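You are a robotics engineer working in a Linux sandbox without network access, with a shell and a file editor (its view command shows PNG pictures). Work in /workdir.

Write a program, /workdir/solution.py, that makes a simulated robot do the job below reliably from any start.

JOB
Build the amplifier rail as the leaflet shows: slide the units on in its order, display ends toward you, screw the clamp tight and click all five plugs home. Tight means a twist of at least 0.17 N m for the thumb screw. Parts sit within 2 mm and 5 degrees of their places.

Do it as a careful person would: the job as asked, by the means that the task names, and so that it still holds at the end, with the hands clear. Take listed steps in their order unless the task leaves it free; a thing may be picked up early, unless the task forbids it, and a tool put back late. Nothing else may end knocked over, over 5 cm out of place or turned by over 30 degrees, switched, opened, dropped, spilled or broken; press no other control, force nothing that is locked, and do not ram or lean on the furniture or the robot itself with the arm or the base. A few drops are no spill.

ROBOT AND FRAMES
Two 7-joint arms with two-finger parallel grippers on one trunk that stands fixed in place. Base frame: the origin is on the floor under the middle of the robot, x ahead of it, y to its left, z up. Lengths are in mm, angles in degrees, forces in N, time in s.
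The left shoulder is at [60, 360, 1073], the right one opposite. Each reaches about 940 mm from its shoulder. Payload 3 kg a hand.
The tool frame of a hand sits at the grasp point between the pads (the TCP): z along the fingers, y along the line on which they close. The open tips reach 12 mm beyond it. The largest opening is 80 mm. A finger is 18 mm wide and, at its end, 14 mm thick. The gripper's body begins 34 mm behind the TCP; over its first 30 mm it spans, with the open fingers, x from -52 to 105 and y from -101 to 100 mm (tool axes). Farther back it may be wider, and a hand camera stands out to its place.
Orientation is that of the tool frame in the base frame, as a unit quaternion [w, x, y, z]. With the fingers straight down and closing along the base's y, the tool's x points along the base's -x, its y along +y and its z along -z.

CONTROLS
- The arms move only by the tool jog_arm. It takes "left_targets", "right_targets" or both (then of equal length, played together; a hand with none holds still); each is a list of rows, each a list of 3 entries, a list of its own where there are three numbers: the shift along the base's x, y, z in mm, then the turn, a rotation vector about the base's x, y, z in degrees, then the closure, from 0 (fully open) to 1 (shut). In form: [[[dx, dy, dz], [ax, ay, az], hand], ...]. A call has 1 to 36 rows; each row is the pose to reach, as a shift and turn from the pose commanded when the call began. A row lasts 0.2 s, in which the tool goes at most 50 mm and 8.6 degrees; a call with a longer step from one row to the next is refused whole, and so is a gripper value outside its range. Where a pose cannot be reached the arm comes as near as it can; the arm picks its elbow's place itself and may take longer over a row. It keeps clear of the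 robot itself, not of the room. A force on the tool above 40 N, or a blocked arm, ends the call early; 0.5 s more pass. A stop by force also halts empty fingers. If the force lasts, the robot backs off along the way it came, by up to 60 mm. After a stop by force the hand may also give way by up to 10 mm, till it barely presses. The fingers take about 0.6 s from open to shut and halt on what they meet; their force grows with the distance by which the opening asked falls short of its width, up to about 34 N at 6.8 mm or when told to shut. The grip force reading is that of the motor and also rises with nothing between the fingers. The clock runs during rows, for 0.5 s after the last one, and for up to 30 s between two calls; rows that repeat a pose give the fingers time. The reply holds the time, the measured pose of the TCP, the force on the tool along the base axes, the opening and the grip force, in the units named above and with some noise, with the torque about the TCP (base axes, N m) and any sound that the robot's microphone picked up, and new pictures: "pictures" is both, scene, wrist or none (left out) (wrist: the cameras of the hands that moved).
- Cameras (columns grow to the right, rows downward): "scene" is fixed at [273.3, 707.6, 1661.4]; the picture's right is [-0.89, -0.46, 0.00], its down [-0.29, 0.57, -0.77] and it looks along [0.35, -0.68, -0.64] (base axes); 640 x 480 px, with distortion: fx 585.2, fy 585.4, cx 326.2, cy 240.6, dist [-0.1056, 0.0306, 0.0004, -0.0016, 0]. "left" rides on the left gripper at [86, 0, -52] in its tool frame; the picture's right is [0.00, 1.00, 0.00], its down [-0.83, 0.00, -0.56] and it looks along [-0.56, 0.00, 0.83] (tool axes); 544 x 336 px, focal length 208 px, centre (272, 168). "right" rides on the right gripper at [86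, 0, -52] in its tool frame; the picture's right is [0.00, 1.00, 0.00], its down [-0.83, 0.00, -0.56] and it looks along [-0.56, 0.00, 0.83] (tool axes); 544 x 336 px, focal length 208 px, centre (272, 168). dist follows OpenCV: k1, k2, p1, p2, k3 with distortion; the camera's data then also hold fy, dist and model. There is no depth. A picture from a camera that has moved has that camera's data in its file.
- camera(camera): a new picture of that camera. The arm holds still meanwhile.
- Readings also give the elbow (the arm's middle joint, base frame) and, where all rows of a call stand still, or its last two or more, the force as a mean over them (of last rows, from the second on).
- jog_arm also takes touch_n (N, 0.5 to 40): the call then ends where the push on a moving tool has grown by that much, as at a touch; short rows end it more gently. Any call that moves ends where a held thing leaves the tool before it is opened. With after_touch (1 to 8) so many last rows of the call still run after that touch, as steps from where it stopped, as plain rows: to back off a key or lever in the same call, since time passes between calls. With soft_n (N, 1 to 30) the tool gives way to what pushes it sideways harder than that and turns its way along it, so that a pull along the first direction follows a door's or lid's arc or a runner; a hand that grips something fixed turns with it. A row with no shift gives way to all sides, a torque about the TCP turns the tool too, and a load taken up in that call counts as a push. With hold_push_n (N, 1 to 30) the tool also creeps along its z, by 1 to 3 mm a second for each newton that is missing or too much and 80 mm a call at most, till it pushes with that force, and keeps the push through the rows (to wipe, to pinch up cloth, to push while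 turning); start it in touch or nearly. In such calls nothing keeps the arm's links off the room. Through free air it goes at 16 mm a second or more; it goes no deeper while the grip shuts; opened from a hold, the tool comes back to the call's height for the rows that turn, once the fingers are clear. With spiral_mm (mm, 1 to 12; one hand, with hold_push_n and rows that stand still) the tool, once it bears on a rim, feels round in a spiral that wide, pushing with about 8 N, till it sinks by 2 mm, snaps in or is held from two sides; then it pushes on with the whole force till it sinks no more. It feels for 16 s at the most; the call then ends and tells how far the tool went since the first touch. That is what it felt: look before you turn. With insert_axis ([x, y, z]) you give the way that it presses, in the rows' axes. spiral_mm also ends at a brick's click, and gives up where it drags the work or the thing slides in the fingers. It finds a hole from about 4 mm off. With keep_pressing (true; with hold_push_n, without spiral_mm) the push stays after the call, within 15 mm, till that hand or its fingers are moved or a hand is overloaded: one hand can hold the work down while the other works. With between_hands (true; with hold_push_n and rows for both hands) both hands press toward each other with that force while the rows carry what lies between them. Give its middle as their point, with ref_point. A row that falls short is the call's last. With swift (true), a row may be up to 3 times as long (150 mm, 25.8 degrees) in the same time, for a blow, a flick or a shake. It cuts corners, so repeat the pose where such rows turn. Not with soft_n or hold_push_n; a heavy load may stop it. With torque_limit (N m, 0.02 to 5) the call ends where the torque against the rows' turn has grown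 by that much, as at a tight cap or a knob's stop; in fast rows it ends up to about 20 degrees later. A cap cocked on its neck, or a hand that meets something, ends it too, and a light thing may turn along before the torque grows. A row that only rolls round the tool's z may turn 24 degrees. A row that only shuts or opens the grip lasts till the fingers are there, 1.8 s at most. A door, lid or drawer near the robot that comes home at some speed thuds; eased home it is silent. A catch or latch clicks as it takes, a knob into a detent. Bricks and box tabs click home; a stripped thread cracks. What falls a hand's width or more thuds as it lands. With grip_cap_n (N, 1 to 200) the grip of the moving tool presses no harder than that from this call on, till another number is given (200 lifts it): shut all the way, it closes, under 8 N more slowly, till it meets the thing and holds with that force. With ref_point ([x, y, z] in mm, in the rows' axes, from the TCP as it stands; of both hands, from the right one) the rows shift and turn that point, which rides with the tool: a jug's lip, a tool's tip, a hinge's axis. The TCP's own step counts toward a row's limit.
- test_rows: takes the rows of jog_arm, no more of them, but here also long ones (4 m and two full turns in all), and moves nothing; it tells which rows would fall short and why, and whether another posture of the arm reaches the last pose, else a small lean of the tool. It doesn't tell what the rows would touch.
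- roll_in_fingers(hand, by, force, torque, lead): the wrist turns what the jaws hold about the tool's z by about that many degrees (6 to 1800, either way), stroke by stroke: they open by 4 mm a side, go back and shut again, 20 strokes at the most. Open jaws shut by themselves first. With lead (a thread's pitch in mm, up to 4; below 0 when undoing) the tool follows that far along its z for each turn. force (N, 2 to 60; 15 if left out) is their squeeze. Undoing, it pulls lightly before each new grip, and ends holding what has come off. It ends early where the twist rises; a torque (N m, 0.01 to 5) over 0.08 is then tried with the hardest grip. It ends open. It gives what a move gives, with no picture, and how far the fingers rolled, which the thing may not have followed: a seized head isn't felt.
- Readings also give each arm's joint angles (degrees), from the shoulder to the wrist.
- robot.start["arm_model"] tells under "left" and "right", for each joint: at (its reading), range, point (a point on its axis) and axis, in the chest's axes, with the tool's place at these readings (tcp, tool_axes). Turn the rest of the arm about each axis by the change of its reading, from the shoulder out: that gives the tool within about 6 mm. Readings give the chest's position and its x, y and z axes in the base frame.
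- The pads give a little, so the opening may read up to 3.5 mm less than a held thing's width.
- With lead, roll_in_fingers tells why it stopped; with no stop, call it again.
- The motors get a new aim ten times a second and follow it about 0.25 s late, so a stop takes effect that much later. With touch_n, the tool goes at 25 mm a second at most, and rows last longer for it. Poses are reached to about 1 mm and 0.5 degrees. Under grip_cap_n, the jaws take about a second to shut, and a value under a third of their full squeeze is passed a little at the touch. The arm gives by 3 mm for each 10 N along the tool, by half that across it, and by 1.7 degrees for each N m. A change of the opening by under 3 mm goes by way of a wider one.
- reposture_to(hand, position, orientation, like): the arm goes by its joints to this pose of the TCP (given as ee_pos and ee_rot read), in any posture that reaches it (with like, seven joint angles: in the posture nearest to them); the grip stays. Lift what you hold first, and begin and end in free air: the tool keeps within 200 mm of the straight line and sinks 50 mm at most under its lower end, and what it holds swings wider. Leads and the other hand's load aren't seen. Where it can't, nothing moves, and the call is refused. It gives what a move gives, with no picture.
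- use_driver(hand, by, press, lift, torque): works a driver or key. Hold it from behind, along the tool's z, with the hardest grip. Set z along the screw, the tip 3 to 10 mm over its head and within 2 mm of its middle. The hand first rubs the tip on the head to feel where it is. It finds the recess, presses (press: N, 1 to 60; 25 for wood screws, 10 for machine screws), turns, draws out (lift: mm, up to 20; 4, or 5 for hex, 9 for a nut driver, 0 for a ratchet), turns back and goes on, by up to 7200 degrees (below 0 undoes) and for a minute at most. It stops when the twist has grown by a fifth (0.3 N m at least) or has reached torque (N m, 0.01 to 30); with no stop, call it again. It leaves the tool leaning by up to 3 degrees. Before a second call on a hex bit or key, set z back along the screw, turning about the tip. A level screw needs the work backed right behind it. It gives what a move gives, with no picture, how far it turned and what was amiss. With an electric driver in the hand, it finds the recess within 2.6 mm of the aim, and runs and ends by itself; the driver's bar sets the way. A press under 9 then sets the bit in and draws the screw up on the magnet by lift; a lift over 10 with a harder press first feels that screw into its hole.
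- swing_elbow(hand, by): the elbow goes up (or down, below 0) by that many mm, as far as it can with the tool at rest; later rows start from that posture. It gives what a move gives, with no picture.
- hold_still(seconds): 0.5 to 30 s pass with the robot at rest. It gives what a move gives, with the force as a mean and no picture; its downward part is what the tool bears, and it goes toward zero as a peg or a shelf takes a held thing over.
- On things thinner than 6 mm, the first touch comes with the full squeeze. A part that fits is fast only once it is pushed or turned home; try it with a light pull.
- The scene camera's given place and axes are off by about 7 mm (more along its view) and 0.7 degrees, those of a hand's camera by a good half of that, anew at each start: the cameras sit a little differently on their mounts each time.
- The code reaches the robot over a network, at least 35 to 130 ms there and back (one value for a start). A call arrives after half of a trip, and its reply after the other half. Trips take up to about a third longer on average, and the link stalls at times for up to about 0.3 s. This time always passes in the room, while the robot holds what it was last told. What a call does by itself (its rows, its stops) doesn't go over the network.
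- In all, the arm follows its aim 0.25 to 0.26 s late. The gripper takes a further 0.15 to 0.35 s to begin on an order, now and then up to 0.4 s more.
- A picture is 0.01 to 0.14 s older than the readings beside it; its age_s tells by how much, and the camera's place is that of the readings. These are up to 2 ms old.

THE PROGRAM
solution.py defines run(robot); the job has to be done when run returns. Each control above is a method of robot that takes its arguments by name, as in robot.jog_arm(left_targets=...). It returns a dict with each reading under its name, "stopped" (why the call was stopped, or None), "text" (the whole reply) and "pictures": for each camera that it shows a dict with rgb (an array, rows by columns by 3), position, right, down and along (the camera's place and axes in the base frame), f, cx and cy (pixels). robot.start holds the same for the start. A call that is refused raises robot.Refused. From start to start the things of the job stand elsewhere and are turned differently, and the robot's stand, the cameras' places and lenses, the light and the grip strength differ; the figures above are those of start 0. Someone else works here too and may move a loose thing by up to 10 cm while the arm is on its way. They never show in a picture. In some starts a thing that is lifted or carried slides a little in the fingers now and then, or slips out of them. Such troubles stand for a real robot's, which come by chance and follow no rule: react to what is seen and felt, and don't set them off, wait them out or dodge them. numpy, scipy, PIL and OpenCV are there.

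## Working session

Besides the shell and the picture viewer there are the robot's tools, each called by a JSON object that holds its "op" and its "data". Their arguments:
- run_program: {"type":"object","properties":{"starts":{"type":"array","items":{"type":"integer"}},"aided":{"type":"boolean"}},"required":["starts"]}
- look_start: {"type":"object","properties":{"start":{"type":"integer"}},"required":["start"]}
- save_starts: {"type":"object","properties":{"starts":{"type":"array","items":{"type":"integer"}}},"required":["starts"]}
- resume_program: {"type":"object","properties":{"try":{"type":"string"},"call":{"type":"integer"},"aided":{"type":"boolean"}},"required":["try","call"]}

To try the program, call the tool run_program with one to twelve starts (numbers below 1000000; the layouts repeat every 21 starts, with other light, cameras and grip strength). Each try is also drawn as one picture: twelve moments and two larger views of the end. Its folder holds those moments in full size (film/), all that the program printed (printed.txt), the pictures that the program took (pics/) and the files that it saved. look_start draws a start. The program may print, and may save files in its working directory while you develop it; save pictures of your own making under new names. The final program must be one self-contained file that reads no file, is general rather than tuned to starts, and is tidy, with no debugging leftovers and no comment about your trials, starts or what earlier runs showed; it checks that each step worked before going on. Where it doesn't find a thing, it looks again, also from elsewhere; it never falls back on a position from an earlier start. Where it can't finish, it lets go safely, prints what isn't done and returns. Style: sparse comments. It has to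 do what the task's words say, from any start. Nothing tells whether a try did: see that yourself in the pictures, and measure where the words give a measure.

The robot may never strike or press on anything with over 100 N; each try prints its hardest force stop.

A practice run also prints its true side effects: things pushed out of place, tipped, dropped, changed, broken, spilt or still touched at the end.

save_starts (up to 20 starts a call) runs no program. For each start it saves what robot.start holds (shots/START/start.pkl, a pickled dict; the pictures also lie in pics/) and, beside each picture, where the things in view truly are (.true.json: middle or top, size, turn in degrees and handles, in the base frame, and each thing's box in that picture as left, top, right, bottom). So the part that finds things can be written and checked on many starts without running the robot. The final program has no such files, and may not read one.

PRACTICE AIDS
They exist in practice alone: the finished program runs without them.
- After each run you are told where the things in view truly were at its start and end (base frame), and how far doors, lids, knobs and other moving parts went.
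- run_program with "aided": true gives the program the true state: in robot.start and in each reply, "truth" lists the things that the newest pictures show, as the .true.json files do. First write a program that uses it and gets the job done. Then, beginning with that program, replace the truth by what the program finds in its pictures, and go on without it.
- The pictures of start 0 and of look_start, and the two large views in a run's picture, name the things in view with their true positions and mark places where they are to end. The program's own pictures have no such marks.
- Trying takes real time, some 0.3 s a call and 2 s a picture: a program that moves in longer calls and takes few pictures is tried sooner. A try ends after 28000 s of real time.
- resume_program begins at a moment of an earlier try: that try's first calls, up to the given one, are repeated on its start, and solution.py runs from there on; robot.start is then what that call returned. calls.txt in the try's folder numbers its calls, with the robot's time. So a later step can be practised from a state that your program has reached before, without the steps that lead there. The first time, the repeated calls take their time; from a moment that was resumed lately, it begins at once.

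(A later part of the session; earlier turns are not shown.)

{"op": "run_program", "data": {"starts": [32,35,37,39,42,54]}}

```text
start 32: the program ran to its end; ended at 120 s after 50 calls; force stops 0; side effects: ar plug2 is still touched; picture: runs/028_start32/film.png
truly, at the start (base frame, mm): gateway unit middle [583.0, -355.0, 758.0], turned 85.0 degrees; rail amplifier middle [563.0, -263.0, 759.0], turned 127.0 degrees; rail amplifier middle [674.0, -577.0, 759.0], turned -96.0 degrees; rail amplifier middle [672.0, -491.0, 759.0], turned 51.0 degrees; rail amplifier middle [784.0, -552.0, 759.0], turned 82.0 degrees; end unit middle [726.0, -375.0, 758.0], turned 9.0 degrees; end clamp middle [560.0, -464.0, 750.0], turned -122.0 degrees; terminal plug middle [755.0, 136.0, 752.0], turned 130.0 degrees; amplifier plug middle [701.0, -44.0, 752.0], turned 38.0 degrees; amplifier plug middle [609.0, -11.0, 752.0], turned 107.0 degrees; amplifier plug middle [684.0, -166.0, 758.0], turned 127.0 degrees; amplifier plug middle [622.0, -165.0, 752.0], turned -173.0 degrees; thumb screw middle [587.0, -74.0, 748.0], turned 31.0 degrees
truly, at the end (base frame, mm): rail amplifier middle [674.0, -577.0, 759.0], turned -96.0 degrees; rail amplifier middle [672.0, -491.0, 759.0], turned 51.0 degrees; rail amplifier middle [784.0, -552.0, 759.0], turned 82.0 degrees; end clamp middle [560.0, -464.0, 750.0], turned -122.0 degrees; terminal plug middle [755.0, 136.0, 752.0], turned 130.0 degrees; amplifier plug middle [701.0, -44.0, 752.0], turned 38.0 degrees; amplifier plug middle [609.0, -11.0, 752.0], turned 107.0 degrees; amplifier plug middle [590.0, 73.0, 778.0], turned 180.0 degrees; amplifier plug middle [622.0, -165.0, 752.0],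 turned -173.0 degrees; thumb screw middle [587.0, -74.0, 748.0], turned 31.0 degrees; plug board middle [764.0, -6.0, 753.0], turned -85.0 degrees; blue work shorts middle [673.0, 565.0, 743.0]
insist(lambda _: step(place), 12)
                          ~~~~^^^^^^^
  File "solution.py", line 1977, in g
    r = f(self, *a, **k)
  File "solution.py", line 1763, in slide_on
    yaw, in_the_air = self.take(place)
                      ~~~~~~~~~^^^^^^^
  File "solution.py", line 1724, in take
    yaw = self.fetch(place)
  File "solution.py", line 1656, in fetch
    self.clear_lane()
    ~~~~~~~~~~~~~~~^^
  File "solution.py", line 1643, in clear_lane
    self.free(part)
    ~~~~~~~~~^^^^^^
  File "solution.py", line 1629, in free
    return self.shift(part) or any(self.shift(other) for other in self.blockers(part))
           ~~~~~~~~~~^^^^^^
  File "solution.py", line 1614, in shift
    self.put_down(arm, pose)
    ~~~~~~~~~~~~~^^^^^^^^^^^
  File "solution.py", line 1977, in g
    r = f(self, *a, **k)
  File "solution.py", line 1582, in put_down
    self.check_hold(arm)
    ~~~~~~~~~~~~~~~^^^^^
  File "solution.py", line 1977, in g
    r = f(self, *a, **k)
  File "solution.py", line 1567, in check_hold
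    found = find_held(part.at(arm.load_pose()), arm.pose, view, self.things)
  File "solution.py", line 734, in find_held
    i = (looks(part.shape).score(turns, middles, [view], 2) - np.abs(slides) @ [0.01, 0.003, 0.004]).argmax()
         ~~~~~~~~~~~~~~~~~~~~~~~^^^^^^^^^^^^^^^^^^^^^^^^^^^
  File "solution.py", line 540, in score
    view.paints.take(colours * width * height + pixel[:, n:])])
    ^^^^^^^^^^^^^^^^
AttributeError: 'NoneType' object has no attribute 'take'

sim 120 s, real 269 s, cpu 67 s, 18 pics

start 35: the program ran to its end; ended at 124 s after 53 calls; force stops 0; side effects: ar screw is still touched; picture: runs/028_start35/film.png
truly, at the start (base frame, mm): gateway unit middle [632.0, -238.0, 758.0], turned 128.0 degrees; rail amplifier middle [800.0, -362.0, 759.0], turned 110.0 degrees; rail amplifier middle [702.0, -80.0, 759.0], turned -148.0 degrees; rail amplifier middle [655.0, -461.0, 759.0], turned 137.0 degrees; rail amplifier middle [672.0, -376.0, 759.0], turned -87.0 degrees; end unit middle [776.0, -478.0, 758.0], turned 142.0 degrees; end clamp middle [766.0, -294.0, 750.0], turned 25.0 degrees; terminal plug middle [748.0, 187.0, 746.0], turned 26.0 degrees; amplifier plug middle [735.0, 10.0, 752.0], turned -128.0 degrees; amplifier plug middle [643.0, -23.0, 752.0], turned -54.0 degrees; amplifier plug middle [602.0, 185.0, 752.0], turned -68.0 degrees; amplifier plug middle [835.0, -232.0, 752.0], turned -62.0 degrees; thumb screw middle [741.0, -174.0, 754.0], turned -151.0 degrees; plug board middle [661.0, 118.0, 753.0], turned -82.0 degrees; door middle [-1.0, -566.0, 999.0], turned to 0.0 degrees (shut 0.0, open 100.0)
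truly, at the end (base frame, mm): rail amplifier middle [800.0, -362.0, 759.0], turned 110.0 degrees; rail amplifier middle [702.0, -80.0, 759.0], turned -148.0 degrees; end unit middle [776.0, -478.0, 758.0], turned 142.0 degrees; terminal plug middle [748.0, 187.0, 746.0], turned 26.0 degrees; amplifier plug middle [735.0, 10.0, 752.0], turned -128.0 degrees; amplifier plug middle [643.0, -23.0, 752.0], turned -54.0 degrees; amplifier plug middle [602.0, 185.0, 752.0], turned -68.0 degrees; amplifier plug middle [835.0, -232.0, 752.0], turned -62.0 degrees; thumb screw middle [624.0, -128.0, 776.0], turned -153.0 degrees; plug board middle [661.0, 118.0, 753.0], turned -82.0 degrees; amplifier rail leaflet middle [1000.0, -168.0, 873.0], turned -89.0 degrees
truly, parts that move: door turns from 0 (shut) to 100 (open) degrees: 0 at the start, 0 to 0 on the way, 0 at the end
insist(lambda _: step(place), 12)
                          ~~~~^^^^^^^
  File "solution.py", line 1977, in g
    r = f(self, *a, **k)
  File "solution.py", line 1763, in slide_on
    yaw, in_the_air = self.take(place)
                      ~~~~~~~~~^^^^^^^
  File "solution.py", line 1724, in take
    yaw = self.fetch(place)
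  File "solution.py", line 1656, in fetch
    self.clear_lane()
    ~~~~~~~~~~~~~~~^^
  File "solution.py", line 1643, in clear_lane
    self.free(part)
    ~~~~~~~~~^^^^^^
  File "solution.py", line 1629, in free
    return self.shift(part) or any(self.shift(other) for other in self.blockers(part))
           ~~~~~~~~~~^^^^^^
  File "solution.py", line 1614, in shift
    self.put_down(arm, pose)
    ~~~~~~~~~~~~~^^^^^^^^^^^
  File "solution.py", line 1977, in g
    r = f(self, *a, **k)
  File "solution.py", line 1582, in put_down
    self.check_hold(arm)
    ~~~~~~~~~~~~~~~^^^^^
  File "solution.py", line 1977, in g
    r = f(self, *a, **k)
  File "solution.py", line 1567, in check_hold
    found = find_held(part.at(arm.load_pose()), arm.pose, view, self.things)
  File "solution.py", line 734, in find_held
    i = (looks(part.shape).score(turns, middles, [view], 2) - np.abs(slides) @ [0.01, 0.003, 0.004]).argmax()
         ~~~~~~~~~~~~~~~~~~~~~~~^^^^^^^^^^^^^^^^^^^^^^^^^^^
  File "solution.py", line 540, in score
    view.paints.take(colours * width * height + pixel[:, n:])])
    ^^^^^^^^^^^^^^^^
AttributeError: 'NoneType' object has no attribute 'take'

sim 123 s, real 262 s, cpu 63 s, 18 pics

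start 37: the program ran to its end; ended at 118 s after 53 calls; force stops 0; side effects: ar amp0 is still touched; picture: runs/028_start37/film.png
truly, at the start (base frame, mm): gateway unit middle [776.0, -452.0, 758.0], turned -66.0 degrees; rail amplifier middle [651.0, -280.0, 759.0], turned 160.0 degrees; rail amplifier middle [574.0, -419.0, 759.0], turned -115.0 degrees; rail amplifier middle [625.0, -535.0, 759.0], turned 24.0 degrees; rail amplifier middle [592.0, -83.0, 759.0], turned -118.0 degrees; end unit middle [869.0, -512.0, 758.0], turned -165.0 degrees; end clamp middle [636.0, -203.0, 750.0], turned -89.0 degrees; terminal plug middle [649.0, 175.0, 752.0], turned 41.0 degrees; amplifier plug middle [635.0, -23.0, 752.0], turned -118.0 degrees; amplifier plug middle [840.0, 97.0, 752.0], turned -25.0 degrees; amplifier plug middle [588.0, -145.0, 752.0], turned 26.0 degrees; amplifier plug middle [864.0, 31.0, 745.0], turned 47.0 degrees; thumb screw middle [762.0, -341.0, 748.0], turned -52.0 degrees; plug board middle [751.0, 61.0, 753.0], turned -90.0 degrees; amplifier rail leaflet middle [965.0, -172.0, 873.0], turned -93.0 degrees
truly, at the end (base frame, mm): gateway unit middle [776.0, -452.0, 758.0], turned -66.0 degrees; rail amplifier middle [605.0, -313.0, 786.0], turned 160.0 degrees; rail amplifier middle [574.0, -419.0, 759.0], turned -115.0 degrees; rail amplifier middle [625.0, -535.0, 759.0], turned 24.0 degrees; rail amplifier middle [592.0, -83.0, 759.0], turned -118.0 degrees; end unit middle [869.0, -512.0, 758.0], turned -165.0 degrees; end clamp middle [636.0, -203.0, 750.0], turned -89.0 degrees; terminal plug middle [649.0, 175.0, 752.0], turned 41.0 degrees; amplifier plug middle [635.0, -23.0, 752.0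], turned -118.0 degrees; amplifier plug middle [840.0, 97.0, 752.0], turned -25.0 degrees; amplifier plug middle [588.0, -145.0, 752.0], turned 26.0 degrees; amplifier plug middle [864.0, 31.0, 745.0], turned 47.0 degrees; thumb screw middle [762.0, -341.0, 748.0], turned -52.0 degrees; amplifier rail leaflet middle [965.0, -172.0, 873.0], turned -93.0 degrees; plug board middle [751.0, 61.0, 753.0], turned -90.0 degrees; blue work shorts middle [673.0, 615.0, 743.0]
insist(lambda _: step(place), 12)
                          ~~~~^^^^^^^
  File "solution.py", line 1977, in g
    r = f(self, *a, **k)
  File "solution.py", line 1763, in slide_on
    yaw, in_the_air = self.take(place)
                      ~~~~~~~~~^^^^^^^
  File "solution.py", line 1724, in take
    yaw = self.fetch(place)
  File "solution.py", line 1656, in fetch
    self.clear_lane()
    ~~~~~~~~~~~~~~~^^
  File "solution.py", line 1643, in clear_lane
    self.free(part)
    ~~~~~~~~~^^^^^^
  File "solution.py", line 1629, in free
    return self.shift(part) or any(self.shift(other) for other in self.blockers(part))
           ~~~~~~~~~~^^^^^^
  File "solution.py", line 1614, in shift
    self.put_down(arm, pose)
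    ~~~~~~~~~~~~~^^^^^^^^^^^
  File "solution.py", line 1977, in g
    r = f(self, *a, **k)
  File "solution.py", line 1582, in put_down
    self.check_hold(arm)
    ~~~~~~~~~~~~~~~^^^^^
  File "solution.py", line 1977, in g
    r = f(self, *a, **k)
  File "solution.py", line 1567, in check_hold
    found = find_held(part.at(arm.load_pose()), arm.pose, view, self.things)
  File "solution.py", line 734, in find_held
    i = (looks(part.shape).score(turns, middles, [view], 2) - np.abs(slides) @ [0.01, 0.003, 0.004]).argmax()
         ~~~~~~~~~~~~~~~~~~~~~~~^^^^^^^^^^^^^^^^^^^^^^^^^^^
  File "solution.py", line 540, in score
    view.paints.take(colours * width * height + pixel[:, n:])])
    ^^^^^^^^^^^^^^^^
AttributeError: 'NoneType' object has no attribute 'take'

sim 118 s, real 273 s, cpu 73 s, 18 pics

start 39: the program ran to its end; ended at 127 s after 52 calls; force stops 0; side effects: ar amp0 is still touched; picture: runs/028_start39/film.png
truly, at the start (base frame, mm): gateway unit middle [715.0, -371.0, 758.0], turned 98.0 degrees; rail amplifier middle [842.0, -132.0, 759.0], turned 7.0 degrees; rail amplifier middle [639.0, -202.0, 759.0], turned -162.0 degrees; rail amplifier middle [701.0, -533.0, 759.0], turned -117.0 degrees; rail amplifier middle [652.0, -277.0, 759.0], turned -98.0 degrees; end unit middle [848.0, -388.0, 758.0], turned -93.0 degrees; end clamp middle [648.0, -460.0, 750.0], turned -79.0 degrees; terminal plug middle [687.0, -39.0, 752.0], turned 139.0 degrees; amplifier plug middle [867.0, 15.0, 752.0], turned 160.0 degrees; amplifier plug middle [755.0, -31.0, 745.0], turned 58.0 degrees; amplifier plug middle [689.0, -190.0, 752.0], turned -57.0 degrees; amplifier plug middle [671.0, 12.0, 752.0], turned 75.0 degrees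; thumb screw middle [857.0, 85.0, 748.0], turned -26.0 degrees; plug board middle [765.0, 52.0, 753.0], turned -90.0 degrees
truly, at the end (base frame, mm): gateway unit middle [715.0, -371.0, 758.0], turned 98.0 degrees; rail amplifier middle [759.0, -464.0, 788.0], turned -140.0 degrees; rail amplifier middle [639.0, -202.0, 759.0], turned -162.0 degrees; rail amplifier middle [701.0, -533.0, 759.0], turned -117.0 degrees; rail amplifier middle [652.0, -277.0, 759.0], turned -98.0 degrees; end unit middle [848.0, -388.0, 758.0], turned -93.0 degrees; end clamp middle [648.0, -460.0, 750.0], turned -79.0 degrees; terminal plug middle [687.0, -39.0, 752.0], turned 139.0 degrees; amplifier plug middle [867.0, 15.0, 752.0], turned 160.0 degrees; amplifier plug middle [755.0, -31.0, 745.0], turned 58.0 degrees; amplifier plug middle [689.0, -190.0, 752.0], turned -57.0 degrees; amplifier plug middle [671.0, 12.0, 752.0], turned 75.0 degrees; thumb screw middle [857.0, 85.0, 748.0], turned -26.0 degrees; amplifier rail leaflet middle [995.0, -128.0, 873.0], turned -89.0 degrees
insist(lambda _: step(place), 12)
                          ~~~~^^^^^^^
  File "solution.py", line 1977, in g
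    r = f(self, *a, **k)
  File "solution.py", line 1763, in slide_on
    yaw, in_the_air = self.take(place)
                      ~~~~~~~~~^^^^^^^
  File "solution.py", line 1724, in take
    yaw = self.fetch(place)
  File "solution.py", line 1656, in fetch
    self.clear_lane()
    ~~~~~~~~~~~~~~~^^
  File "solution.py", line 1643, in clear_lane
    self.free(part)
    ~~~~~~~~~^^^^^^
  File "solution.py", line 1629, in free
    return self.shift(part) or any(self.shift(other) for other in self.blockers(part))
           ~~~~~~~~~~^^^^^^
  File "solution.py", line 1614, in shift
    self.put_down(arm, pose)
    ~~~~~~~~~~~~~^^^^^^^^^^^
  File "solution.py", line 1977, in g
    r = f(self, *a, **k)
  File "solution.py", line 1582, in put_down
    self.check_hold(arm)
    ~~~~~~~~~~~~~~~^^^^^
  File "solution.py", line 1977, in g
    r = f(self, *a, **k)
  File "solution.py", line 1567, in check_hold
    found = find_held(part.at(arm.load_pose()), arm.pose, view, self.things)
  File "solution.py", line 734, in find_held
    i = (looks(part.shape).score(turns, middles, [view], 2) - np.abs(slides) @ [0.01, 0.003, 0.004]).argmax()
         ~~~~~~~~~~~~~~~~~~~~~~~^^^^^^^^^^^^^^^^^^^^^^^^^^^
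  File "solution.py", line 540, in score
    view.paints.take(colours * width * height + pixel[:, n:])])
    ^^^^^^^^^^^^^^^^
AttributeError: 'NoneType' object has no attribute 'take'

sim 127 s, real 281 s, cpu 69 s, 18 pics

start 42: the program ran to its end; ended at 194 s after 88 calls; force stops 0; side effects: ar amp1 is still touched; picture: runs/028_start42/film.png
truly, at the start (base frame, mm): gateway unit middle [698.0, -513.0, 758.0], turned 56.0 degrees; rail amplifier middle [574.0, -448.0, 759.0], turned 37.0 degrees; rail amplifier middle [801.0, -195.0, 759.0], turned 39.0 degrees; rail amplifier middle [677.0, -297.0, 759.0], turned -104.0 degrees; rail amplifier middle [665.0, -382.0, 759.0], turned -168.0 degrees; end unit middle [908.0, -392.0, 758.0], turned -25.0 degrees; end clamp middle [757.0, -328.0, 750.0], turned -36.0 degrees; terminal plug middle [808.0, -8.0, 752.0], turned -25.0 degrees; amplifier plug middle [802.0, 110.0, 752.0], turned 46.0 degrees; amplifier plug middle [625.0, -51.0, 745.0], turned 47.0 degrees; amplifier plug middle [771.0, 4.0, 752.0], turned 133.0 degrees; amplifier plug middle [809.0, 178.0, 752.0], turned -121.0 degrees; thumb screw middle [594.0, 122.0, 748.0], turned -175.0 degrees; plug board middle [715.0, 102.0, 753.0], turned -90.0 degrees
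truly, at the end (base frame, mm): gateway unit middle [698.0, -513.0, 758.0], turned 56.0 degrees; rail amplifier middle [574.0, -188.0, 786.0], turned 39.0 degrees; rail amplifier middle [677.0, -297.0, 759.0], turned -104.0 degrees; rail amplifier middle [665.0, -382.0, 759.0], turned -168.0 degrees; end unit middle [908.0, -392.0, 758.0], turned -25.0 degrees; end clamp middle [757.0, -328.0, 750.0], turned -36.0 degrees; terminal plug middle [808.0, -8.0, 752.0], turned -25.0 degrees; amplifier plug middle [802.0, 110.0, 752.0], turned 46.0 degrees; amplifier plug middle [625.0, -51.0, 745.0], turned 47.0 degrees; amplifier plug middle [771.0, 4.0, 752.0], turned 133.0 degrees; amplifier plug middle [809.0, 178.0, 752.0], turned -121.0 degrees; thumb screw middle [594.0, 122.0, 748.0], turned -175.0 degrees; plug board middle [715.0, 102.0, 753.0], turned -90.0 degrees; amplifier rail leaflet middle [948.0, -112.0, 873.0], turned -90.0 degrees; blue work shorts middle [673.0, 665.0, 743.0]
Trying again: the leaflet or the plug board was not found
insist(lambda _: step(place), 12)
                          ~~~~^^^^^^^
  File "solution.py", line 1977, in g
    r = f(self, *a, **k)
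  File "solution.py", line 1763, in slide_on
    yaw, in_the_air = self.take(place)
                      ~~~~~~~~~^^^^^^^
  File "solution.py", line 1724, in take
    yaw = self.fetch(place)
  File "solution.py", line 1656, in fetch
    self.clear_lane()
    ~~~~~~~~~~~~~~~^^
  File "solution.py", line 1643, in clear_lane
    self.free(part)
    ~~~~~~~~~^^^^^^
  File "solution.py", line 1629, in free
    return self.shift(part) or any(self.shift(other) for other in self.blockers(part))
           ~~~~~~~~~~^^^^^^
  File "solution.py", line 1614, in shift
    self.put_down(arm, pose)
    ~~~~~~~~~~~~~^^^^^^^^^^^
  File "solution.py", line 1977, in g
    r = f(self, *a, **k)
  File "solution.py", line 1582, in put_down
    self.check_hold(arm)
    ~~~~~~~~~~~~~~~^^^^^
  File "solution.py", line 1977, in g
    r = f(self, *a, **k)
  File "solution.py", line 1567, in check_hold
    found = find_held(part.at(arm.load_pose()), arm.pose, view, self.things)
  File "solution.py", line 734, in find_held
    i = (looks(part.shape).score(turns, middles, [view], 2) - np.abs(slides) @ [0.01, 0.003, 0.004]).argmax()
         ~~~~~~~~~~~~~~~~~~~~~~~^^^^^^^^^^^^^^^^^^^^^^^^^^^
  File "solution.py", line 540, in score
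    view.paints.take(colours * width * height + pixel[:, n:])])
    ^^^^^^^^^^^^^^^^
AttributeError: 'NoneType' object has no attribute 'take'

sim 194 s, real 348 s, cpu 107 s, 34 pics

start 54: the program ran to its end; ended at 130 s after 54 calls; force stops 0; side effects: ar terminal is still touched; picture: runs/028_start54/film.png
truly, at the start (base frame, mm): gateway unit middle [577.0, -93.0, 758.0], turned 3.0 degrees; rail amplifier middle [699.0, -413.0, 759.0], turned 85.0 degrees; rail amplifier middle [868.0, -442.0, 759.0], turned -3.0 degrees; rail amplifier middle [722.0, -543.0, 759.0], turned -77.0 degrees; rail amplifier middle [633.0, -301.0, 759.0], turned 58.0 degrees; end unit middle [609.0, -522.0, 758.0], turned 84.0 degrees; end clamp middle [613.0, -173.0, 750.0], turned -121.0 degrees; terminal plug middle [814.0, -54.0, 752.0], turned -48.0 degrees; amplifier plug middle [752.0, 149.0, 752.0], turned 113.0 degrees; amplifier plug middle [560.0, -234.0, 752.0], turned -12.0 degrees; amplifier plug middle [623.0, -239.0, 752.0], turned 48.0 degrees; amplifier plug middle [632.0, 25.0, 752.0], turned 88.0 degrees; thumb screw middle [626.0, 195.0, 748.0], turned -84.0 degrees; plug board middle [715.0, 52.0, 753.0], turned -90.0 degrees; amplifier rail leaflet middle [970.0, -162.0, 873.0], turned -92.0 degrees
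truly, at the end (base frame, mm): gateway unit middle [577.0, -93.0, 758.0], turned 3.0 degrees; rail amplifier middle [699.0, -413.0, 759.0], turned 85.0 degrees; rail amplifier middle [868.0, -442.0, 759.0], turned -3.0 degrees; rail amplifier middle [722.0, -543.0, 759.0], turned -77.0 degrees; rail amplifier middle [633.0, -301.0, 759.0], turned 58.0 degrees; end unit middle [609.0, -522.0, 758.0], turned 84.0 degrees; end clamp middle [613.0, -173.0, 750.0], turned -121.0 degrees; terminal plug middle [575.0, 93.0, 781.0], turned -179.0 degrees; amplifier plug middle [752.0, 149.0, 752.0], turned 113.0 degrees; amplifier plug middle [560.0, -234.0, 752.0], turned -12.0 degrees; amplifier plug middle [623.0, -239.0, 752.0], turned 48.0 degrees; amplifier plug middle [632.0, 25.0, 752.0], turned 88.0 degrees; thumb screw middle [626.0, 195.0, 748.0], turned -84.0 degrees; plug board middle [715.0, 52.0, 753.0], turned -90.0 degrees; blue work shorts middle [673.0, 615.0, 743.0]
insist(lambda _: step(place), 12)
                          ~~~~^^^^^^^
  File "solution.py", line 1977, in g
    r = f(self, *a, **k)
  File "solution.py", line 1763, in slide_on
    yaw, in_the_air = self.take(place)
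                      ~~~~~~~~~^^^^^^^
  File "solution.py", line 1724, in take
    yaw = self.fetch(place)
  File "solution.py", line 1656, in fetch
    self.clear_lane()
    ~~~~~~~~~~~~~~~^^
  File "solution.py", line 1643, in clear_lane
    self.free(part)
    ~~~~~~~~~^^^^^^
  File "solution.py", line 1629, in free
    return self.shift(part) or any(self.shift(other) for other in self.blockers(part))
           ~~~~~~~~~~^^^^^^
  File "solution.py", line 1614, in shift
    self.put_down(arm, pose)
    ~~~~~~~~~~~~~^^^^^^^^^^^
  File "solution.py", line 1977, in g
    r = f(self, *a, **k)
  File "solution.py", line 1582, in put_down
    self.check_hold(arm)
    ~~~~~~~~~~~~~~~^^^^^
  File "solution.py", line 1977, in g
    r = f(self, *a, **k)
  File "solution.py", line 1567, in check_hold
    found = find_held(part.at(arm.load_pose()), arm.pose, view, self.things)
  File "solution.py", line 734, in find_held
    i = (looks(part.shape).score(turns, middles, [view], 2) - np.abs(slides) @ [0.01, 0.003, 0.004]).argmax()
         ~~~~~~~~~~~~~~~~~~~~~~~^^^^^^^^^^^^^^^^^^^^^^^^^^^
  File "solution.py", line 540, in score
    view.paints.take(colours * width * height + pixel[:, n:])])
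    ^^^^^^^^^^^^^^^^
AttributeError: 'NoneType' object has no attribute 'take'

sim 130 s, real 286 s, cpu 76 s, 18 pics
```

```bash
cd /workdir && wc -l src/*.py && cat src/h_handle.py
```

```text
   62 src/a_base.py
  224 src/b_shapes.py
  151 src/c_fit.py
  340 src/d_find.py
  197 src/e_arm.py
  156 src/f_plan.py
  250 src/g_bench.py
  287 src/h_handle.py
  266 src/i_job.py
 1933 total


# ---------------------------------------------------------------- handling loose parts

HOVER, PATIENCE = 45, 15


class Handler(Bench):
    """Plans how to take parts, and moves them to where they can be taken for mounting."""

    def __init__(self, robot):
        super().__init__(robot)
        self.todo = list(PLACES)

    @property
    def lane(self):
        return Thing("lane", LANE, self.rail.pose)

    def seat(self, place, out=0.0, yaw=0.0):
        return self.rail.pose * place.pose(out, yaw)

    def assembly(self, places):
        return [Thing(place.name, SHAPES[place.name], self.seat(place)) for place in places]

    # planning

    @functools.cache
    def ways_in(self, place):
        """The grips and yaws that leave the right hand room all along the way into the place."""
        arm, things = self.right, self.fittings + self.room + self.assembly(PLACES[:PLACES.index(place)])
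        for margin in (2.5, 1):
            ways = []
            for grip in mounting_grips(place.name):
                yaws = [yaw for yaw in place.yaws if all(
                    grip.fits(arm, self.seat(place, out, yaw), things, margin) for out in (place.released, place.length))]
                if yaws:
                    ways.append((grip, min(yaws, key=lambda yaw: abs(arm.stance(self.seat(place, 0, yaw) * grip.pose)[2]))))
            if ways:
                return sorted(ways, key=lambda way: abs(arm.stance(self.seat(place, 0, way[1]) * way[0].pose)[2]) > 100)
        return []

    def lifted(self, arm, part, grip):
        """The arm as it would be after taking the part; None if it cannot get there."""
        tool = grip.tool(part.pose)
        route = self.route(arm, raised(tool, HOVER), [tool])
        return route and arm.loaded(part, grip, route[1])

    def mounting(self, part, things, margin):
        """The grips and yaws with which the part can go from where it lies into its place."""
        place = next(place for place in self.todo if place.name == part.name)
        for grip, yaw in self.ways_in(place):
            loaded = grip.fits(self.right, part.pose, things, margin) and self.lifted(self.right, part, grip)
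            if loaded and self.route(loaded, *self.way_in(place, yaw, grip)):
                yield grip, yaw

    def way_in(self, place, yaw, grip):
        mouth, end = (self.seat(place, out, yaw) * grip.pose for out in (place.length, place.released))
        return mouth, [end]

    def holds(self, part, ways, things, margin):
        """Gives a function that lists the arms and grips that can take the part and set it down in a rest."""
        things = sorted(things, key=lambda thing: 50 if thing.name == "bench" else gap(part, thing, 150))

        @functools.cache
        def room_for(arm, grip):
            return grip.fits(arm, part.pose, things + [part] * bool(grip.twist), margin)

        lifted = functools.cache(lambda arm, grip: self.lifted(arm, part, grip))

        def for_rest(rest, pedestal):
            tried, middle = set(), drop(part.shape, rest) - rest[2] @ part.shape.middle
            for grip in ways:
                R = rest @ grip.pose.R
                if R[2, 2] > -0.55 or abs(R[2, 1]) > 0.35:
                    continue
                if middle + rest[2] @ grip.pose.p < headroom(R, pedestal - margin) - 0.01:
                    continue
                for arm in (self.right, self.left):
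                    kind = (arm, grip.twist, *np.round(R.ravel(), 1))
                    if kind not in tried and room_for(arm, grip):
                        tried.add(kind)
                        if lifted(arm, grip):
                            yield arm, grip, lifted(arm, grip)

        return for_rest

    def spots(self, part, pedestal):
        """Where a part can be set down: on the plug board, or at the roomiest spots of the bench."""
        if pedestal:
            return self.fittings[-1].pose([[x, 0, pedestal] for x in (0, -30, 30)])
        points, out = self.rail.pose(grid(np.arange(-240, 451, 15), np.arange(-150, 150, 15), [0])), []
        things = [thing for thing in self.around(part) + [self.lane] if thing.name != "bench"]
        room = np.min([thing.shape.depth(thing.pose.local(points + 12 * Z)) for thing in things], 0)
        far = np.maximum(np.linalg.norm((points - self.right.shoulder)[:, :2], axis=1) - 720, 0)
        for i in np.argsort(0.04 * np.linalg.norm(points - part.middle, axis=1) + 0.3 * far - np.minimum(room, 80)):
            if len(out) < 16 and all(np.linalg.norm(points[i] - spot) > 50 for spot in out):
                out.append(points[i])
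        return out

    def landings(self, arm, part, grip, rest, spots, margin):
        """The part as it would lie where the hand can set it down in that rest."""
        things, grip = self.around(part), Grip(grip.pose, grip.width)
        for spot in spots:
            near = [thing for thing in things + [self.lane] if thing.shape.depth(thing.pose.local([spot]))[0] > 0.5]
            turns = [turn(Z, yaw) @ rest for yaw in range(0, 360, 20)]
            poses = [Pose(spot + drop(part.shape, R) * Z - R @ part.shape.middle, R) for R in turns]
            for pose in sorted(poses, key=lambda pose: abs(arm.stance(pose * grip.pose)[2])):
                moved = Thing(part.name, part.shape, pose)
                if grip.fits(arm, pose, things, margin) and not in_the_way([(moved, 12)], near, 0):
                    yield moved

    def plan_shift(self, part, margin, ways):
        """An arm, a grip and a new pose from which the part is ready for mounting, or nearer to being so."""
        things, now = self.around(part), askew(part.name, part.pose.R)
        ranked = sorted(rests(part.name), key=lambda rest: askew(part.name, rest))
        spots = {pedestal: self.spots(part, pedestal) for pedestal in ((0,) if part.name == "screw" else (0, BOARD_TOP))}
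        later, holds = things + [self.lane], self.holds(part, ways, things, margin)

        def ready(moved):
            return any(self.mounting(moved, later, MARGINS[0]))

        def turnable(moved):
            better = [rest for rest in ranked if askew(part.name, rest) < now - 30]
            then = self.holds(moved, grips(moved) if better else [], things, MARGINS[0])
            return not better or any(any(then(rest, max(spots))) for rest in better)

        for low, high, good in ((-1, 1, ready), (-1, now - 30, bool), (now - 30, now + 30, turnable)):
            deadline = time.process_time() + PATIENCE
            for rest, pedestal in itertools.product(ranked, spots):
                if not low < askew(part.name, rest) < high or pedestal and askew(part.name, rest) > now - 30:
                    continue
                for arm, grip, loaded in itertools.islice(holds(rest, pedestal), 8):
                    landings = itertools.islice(self.landings(arm, part, grip, rest, spots[pedestal], margin), 60)
                    landings = itertools.takewhile(lambda _: time.process_time() < deadline, landings)
                    for moved in itertools.islice(filter(good, landings), 5):
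                        if self.route(loaded, moved.pose * grip.pose):
                            return arm, grip, moved.pose
        return None

    # taking and setting down

    def hover(self, arm, part, grip, margin):
        """Opens the hand over the part and looks whether it still lies there."""
        tool = grip.tool(part.pose)
        self.travel(arm, raised(tool, HOVER), onward=[tool], opening=grip.opening(margin))
        view = self.look(arm)
        seen = Thing(part.name, part.shape, part.pose, FLAT if part.slack is FLAT else slack([2, 2, 0.6], 2))
        fit([seen], [view], self.beside(part), (4, 3, 2, 2, 1.5, 1.5))
        if rate(seen, [view]) > 0.6 and seen.pose.apart(part.pose)[0] < 5:
            part.pose = seen.pose
        elif not part.trusted:
            raise Trouble(f"the {part.name} is not where it was", part)
        part.trusted = False
        return seen, view

    def grasp(self, arm, part, grip):
        tool = grip.tool(part.pose)
        arm.go(raised(tool, 28), mm=5, rest=1, touch_n=6)
        arm.settle(raised(tool, 24))
        if arm.move(arm.true(tool), mm=3, rest=1, touch_n=4) and arm.pose.apart(tool)[0] > 2:
            arm.move(raised(arm.aim, 30), mm=5)
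            raise Trouble(f"the fingers met something by the {part.name}", part)
        arm.grip(0)
        arm.load, arm.hold = part, Grip(grip.pose * Pose(tool.local(arm.pose.p) * [1, 0, 1]), grip.width)
        self.loose.remove(part)
        for other in self.loose:
            other.stuck &= gap(other, part, 150) == 150
        if not arm.holding():
            raise Trouble(f"the {part.name} is not between the fingers")

    def pick(self, arm, part, grip, margin):
        seen, view = self.hover(arm, part, grip, margin)
        others = self.beside(part)
        if part.slack is FLAT and part.doubts < 2 and best_twin(seen, [view], others, 0.06) is not seen:
            views = [view] + self.views_of(part.middle, 2)
            fit([seen], views, others)
            rate(seen, views)
            part.pose, part.doubts = best_twin(seen, views, others).pose, part.doubts + 1
            raise Trouble(f"the {part.name} may lie the other way round")
        self.grasp(arm, part, grip)
        arm.go(arm.aim.moved(15 * Z), mm=4, touch_n=10)

    def check_hold(self, arm):
        view, part = arm.look(), arm.load
        if not arm.holding():
            raise Trouble(f"the {part.name} has left the fingers")
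        found = find_held(part.at(arm.load_pose()), arm.pose, view, self.things)
        if found.support < 0.25:
            raise Trouble(f"the {part.name} does not sit right in the fingers")
        part.pose, part.support, arm.hold.pose = found.pose, found.support, found.pose.inv() * arm.pose
        return view

    def let_go(self, arm):
        part, part.pose = arm.load, arm.load_pose()
        arm.grip(arm.hold.opening(MARGINS[1]))
        arm.load = None
        arm.move(raised(arm.aim, 45), mm=8, rest=1)
        return part

    def put_down(self, arm, pose):
        self.travel(arm, pose * arm.hold.pose, 28)
        self.check_hold(arm)
        if not arm.hold.fits(arm, pose, self.around(), -1.5):
            raise Trouble(f"the {arm.load.name} has turned in the fingers")
        self.lower(arm, pose)

    def lower(self, arm, pose):
        """Sets the held part down by touch."""
        tool = pose * arm.hold.pose
        if not arm.move(arm.true(tool.moved(20 * Z)), arm.true(tool.moved(6 * Z)), mm=3, rest=1, touch_n=3):
            arm.move(arm.true(tool.moved(-12 * Z)), mm=1, touch_n=2)
        part = self.let_go(arm)
        self.loose.append(Thing(part.name, part.shape, Pose([*part.pose.p[:2], pose.p[2]], pose.R)))

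    def put_away(self, arm):
        """Sets the held part down at a free spot, as upright as the grip allows."""
        part, grip = arm.load, arm.hold
        level = [rest for rest in rests(part.name) if (rest @ grip.pose.R)[2, 2] < -0.5]
        for rest, height in itertools.product(sorted(level, key=lambda rest: askew(part.name, rest)), (0, 4, 10)):
            spots = [spot + height * Z for spot in self.spots(part, 0)]
            for moved in itertools.islice(self.landings(arm, part, grip, rest, spots, MARGINS[-1]), 30):
                if self.route(arm, moved.pose * grip.pose):
                    self.travel(arm, moved.pose * grip.pose, 35)
                    return self.lower(arm, moved.pose.moved(-height * Z))
        raise Trouble(f"there is no room to put the {part.name} down")

    def shift(self, part, efforts=EFFORTS):
        """Moves the part to a better spot, if there is a way to."""
        for margin, ways in [] if part.stuck else efforts:
            plan = self.plan_shift(part, margin, ways(part))
            if plan:
                arm, grip, pose = plan
                self.pick(arm, part, grip, margin)
                self.put_down(arm, pose)
                return True
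        part.stuck |= efforts[-1] == EFFORTS[-1]
        return False

    def blockers(self, part):
        """The loose parts without which a hand could take this one."""
        fixed, found = self.fittings + self.mounted + self.room, Counter()
        others = [other for other in self.loose if other is not part and gap(other, part, 150) < 150]
        for grip, arm in itertools.product(grips(part) if others else (), (self.left, self.right)):
            if grip.fits(arm, part.pose, fixed, MARGINS[1]):
                found[in_the_way(arm.pieces(grip.tool(part.pose), grip.opening(MARGINS[1])), others, MARGINS[1])] += 1
        return [other for other, _ in found.most_common() if other]

    def free(self, part):
        return self.shift(part) or any(self.shift(other) for other in self.blockers(part))

    def clear_lane(self):
        """Moves away the parts that would be in the way of the assembly or hemmed in by it."""
        due, built = self.todo[0], self.assembly(self.todo)

        def hinders(part):
            room = gap(part, self.lane, 70)
            small = due.name in SLIDERS and part.name not in SLIDERS
            return room < 3 or small and room < 70 and not any(self.mounting(part, self.around(part) + built, MARGINS[0]))

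        for _ in range(2):
            for part in sorted(self.loose, key=lambda part: gap(part, self.lane, 70)):
                if part in self.loose and not part.stuck and [part] != self.candidates(due)[:1] and hinders(part):
                    self.free(part)

    def candidates(self, place):
        parts = [part for part in self.loose if part.name == place.name]
        return sorted(parts, key=lambda part: (part.stuck, gap(part, self.lane, 500)))

    def fetch(self, place):
        """Gets a part for the place into the right hand, and tells with which yaw it is to go in."""
        for _ in range(8):
            if not self.candidates(place):
                self.look_for(place.name)
            if not self.candidates(place):
                raise Trouble(f"no {place.name} was found")
            self.clear_lane()
            part = self.candidates(place)[0]
            for margin, effort in zip(MARGINS, EFFORTS):
                for grip, yaw in self.mounting(part, self.around(part), margin):
                    self.pick(self.right, part, grip, margin)
                    return yaw
                if self.shift(part, [effort]):
                    break
            else:
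                if not (self.shift(part, EFFORTS[len(MARGINS):]) or self.free(part) or not self.candidates(place)[0].stuck):
                    raise Trouble(f"the {part.name} cannot be gripped where it lies", part)
        raise Trouble(f"the {place.name} could not be made ready")
```

```bash
cd /workdir && cat src/a_base.py && cat dev/hook.py
```

```text
"""Builds the amplifier rail: units, end clamp, thumb screw and plugs."""
import contextlib
import copy
import functools
import itertools
import time
from collections import Counter

import cv2
import numpy as np
from scipy import ndimage
from scipy.spatial.transform import Rotation

X, Y, Z = np.eye(3)


# ---------------------------------------------------------------- poses

def turn(axis, degrees):
    return Rotation.from_rotvec(np.asarray(axis, float) * degrees, degrees=True).as_matrix()


def rotvec(R):
    return Rotation.from_matrix(R).as_rotvec(degrees=True)


def unit(v):
    return v / np.linalg.norm(v, axis=-1, keepdims=True)


def heading(v):
    return float(np.degrees(np.arctan2(v[1], v[0])))


def angle(a, b):
    return float(np.degrees(np.arccos(np.clip(unit(a) @ unit(b), -1, 1))))


class Pose:
    def __init__(self, p=(0, 0, 0), R=np.eye(3)):
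        self.p, self.R = np.array(p, float), np.array(R, float)

    def __mul__(self, other):
        return Pose(self(other.p), self.R @ other.R)

    def __call__(self, points):
        return np.asarray(points, float) @ self.R.T + self.p

    def local(self, points):
        return (np.asarray(points, float) - self.p) @ self.R

    def inv(self):
        return Pose(-self.p @ self.R, self.R.T)

    def moved(self, shift):
        return Pose(self.p + shift, self.R)

    def apart(self, other):
        return np.linalg.norm(self.p - other.p), np.linalg.norm(rotvec(self.R @ other.R.T))


DOWN = np.diag([-1.0, 1.0, -1.0])


# ======== development hooks (not part of the final program)
import pickle, time, sys, traceback
np.set_printoptions(suppress=True, linewidth=170, precision=2)
TAG = ['']; COUNT = [0]; CLOCK = [0]; JOB = []; T0 = time.time(); LOGF = open('log.txt', 'w'); DEPTH = [0]
def log(*a):
    print('%6.0f' % CLOCK[0], '  ' * DEPTH[0], *a, file=LOGF, flush=True)
def loc(p):
    return JOB[0].rail.pose.local(p).round(1) if JOB and JOB[0].rail else np.round(p, 1)
def desc(t):
    if isinstance(t, Thing): return '%s@%s yaw%.0f tilt%.0f q%.2f/%.2f' % (t.name, loc(t.middle), heading(t.pose.R[:, 0]), angle(t.pose.R[:, 2], Z), t.score, t.support)
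    if isinstance(t, Arm): return t.side
    if isinstance(t, Grip): return 'grip%s z%s w%.0f%s' % (t.pose.p.round(1), t.pose.R[:, 2].round(2), t.width, ' twist%d' % t.twist if t.twist else '')
    if isinstance(t, Pose): return 'pose%s' % loc(t.p)
    if isinstance(t, View): return 'view'
    if isinstance(t, (list, tuple)): return '[' + ', '.join(desc(x) for x in t[:3]) + ']'
    return str(t)
def _look(self):
    shot = self.robot.camera(camera=self.side); picture = shot["pictures"][self.side]
    self.pose = camera_pose(picture) * self.lens.inv()
    p = {k: picture[k] for k in ('position', 'right', 'down', 'along', 'f', 'cx', 'cy')}
    j = JOB[0]; dump = lambda ts: [(t.name, t.pose.p, t.pose.R) for t in ts]
    p.update(png=cv2.imencode('.png', picture['rgb'])[1], name=TAG[0], hand=self.side, tcp=self.pose.p, R=self.pose.R, truth=shot.get('truth'), opening=self.opening, mount=self.mount.copy(), elbow=self.elbow, joints=self.joints,
             fittings=dump(j.fittings), mounted=dump(j.mounted), loose=dump(j.loose), load=dump([self.load.at(self.load_pose())] if self.load else []))
    with open('shots.pk', 'ab') as f: pickle.dump(p, f)
    if TAG[0] not in ('survey', 'find_rail'): log('pic', COUNT[0])
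    COUNT[0] += 1
    return View(picture, self.mount, self.pose, self.opening)
Arm.look = _look
_take = Arm.take
def take(self, reply):
    out = _take(self, reply); CLOCK[0] = reply.get('clock', 0)
    extra = [l for l in reply['text'].split('\n') if l.startswith(('stopped', 'heard', 'fingers', 'went', 'felt')) or not l.startswith(('left_', 'right_', 'chest', 'clock', 'truth', 'hardest', 'stops so')) and 'joints allow' not in l]
    if JOB and extra: log('>', self.side[0], loc(self.pose.p), 'load', loc(self.load_pose().p) if self.load else '', 'F', self.force, 'w', self.opening, 'elbow', loc(self.elbow)[0], '|', ' '.join(extra)[:260])
    return out
Arm.take = take
def trace(cls, name, after=None):
    f = getattr(cls, name)
    def g(self, *a, **k):
        old, t0 = TAG[0], time.process_time(); TAG[0] = name
        log(name, *[desc(x) for x in a if not (name == 'plan_shift' and isinstance(x, list))]); DEPTH[0] += 1
        try:
            r = f(self, *a, **k)
            if r is not None or after: log('=', desc(r), after(self, *a) if after else '', '%.0fs' % (time.process_time() - t0))
            return r
        except Trouble as e:
            log('!!', e); raise
        finally:
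            TAG[0] = old; DEPTH[0] -= 1
    setattr(cls, name, g)
stock = lambda s, *a: '\n' + '\n'.join('           ' + desc(t) for t in s.things[:3] + s.loose) + ' missing %s mounts %s %s' % (s.missing(), s.right.mount, s.left.mount)
for n in ('slide_on', 'screw_tight', 'plug_in', 'set_on', 'slide', 'hover', 'stand_screw', 'recover', 'plan_shift', 'put_down', 'put_away', 'look_for', 'feel_in', 'resists', 'seen_in', 'survey', 'views_of', 'blockers', 'confirm'): trace(Job, n)
trace(Job, 'take_stock', stock); trace(Arm, 'tuck', lambda s, *a: 'elbow %s' % loc(s.elbow))
trace(Job, 'grasp', lambda s, arm, *a: 'w %.1f F %s' % (arm.opening, arm.force))
trace(Job, 'check_hold', lambda s, arm: '%s %s w %.1f' % (desc(arm.load), desc(arm.hold), arm.opening))
trace(Job, 'align', lambda s, *a: '%s %.2f' % (s.rail.pose.p, heading(s.rail.pose.R[:, 0])))
trace(Job, 'over_hole', lambda s, *a: 'load %s' % loc(s.right.load_pose().p))
_rate = rate
def rate(thing, views):
    q = _rate(thing, views)
    if TAG[0] == 'hover': log('seen', desc(thing))
    return q
_init = Job.__init__
def init(self, robot):
    _init(self, robot); JOB[:] = [self]
Job.__init__ = init
_run = run
def run(robot):
    try: _run(robot)
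    except Exception: print(traceback.format_exc()[-1500:]); log(traceback.format_exc())
    print('sim %.0f s, real %.0f s, cpu %.0f s, %d pics' % (CLOCK[0], time.time() - T0, time.process_time(), COUNT[0]))
_move = Arm.move
def move(self, *poses, **k):
    q = self.joints; far = poses[-1].apart(self.aim)
    if far[0] > 60 or far[1] > 20:
        for p in self.steps(poses): q = self.follow(q, p)
    r = _move(self, *poses, **k)
    if (far[0] > 60 or far[1] > 20) and not r and np.linalg.norm(self.chain(q)[1][3] - self.elbow) > 20: log('ELBOW', self.side, 'predicted', self.chain(q)[1][3].round(), 'is', self.elbow, q.round(), self.joints.round())
    return r
Arm.move = move
```

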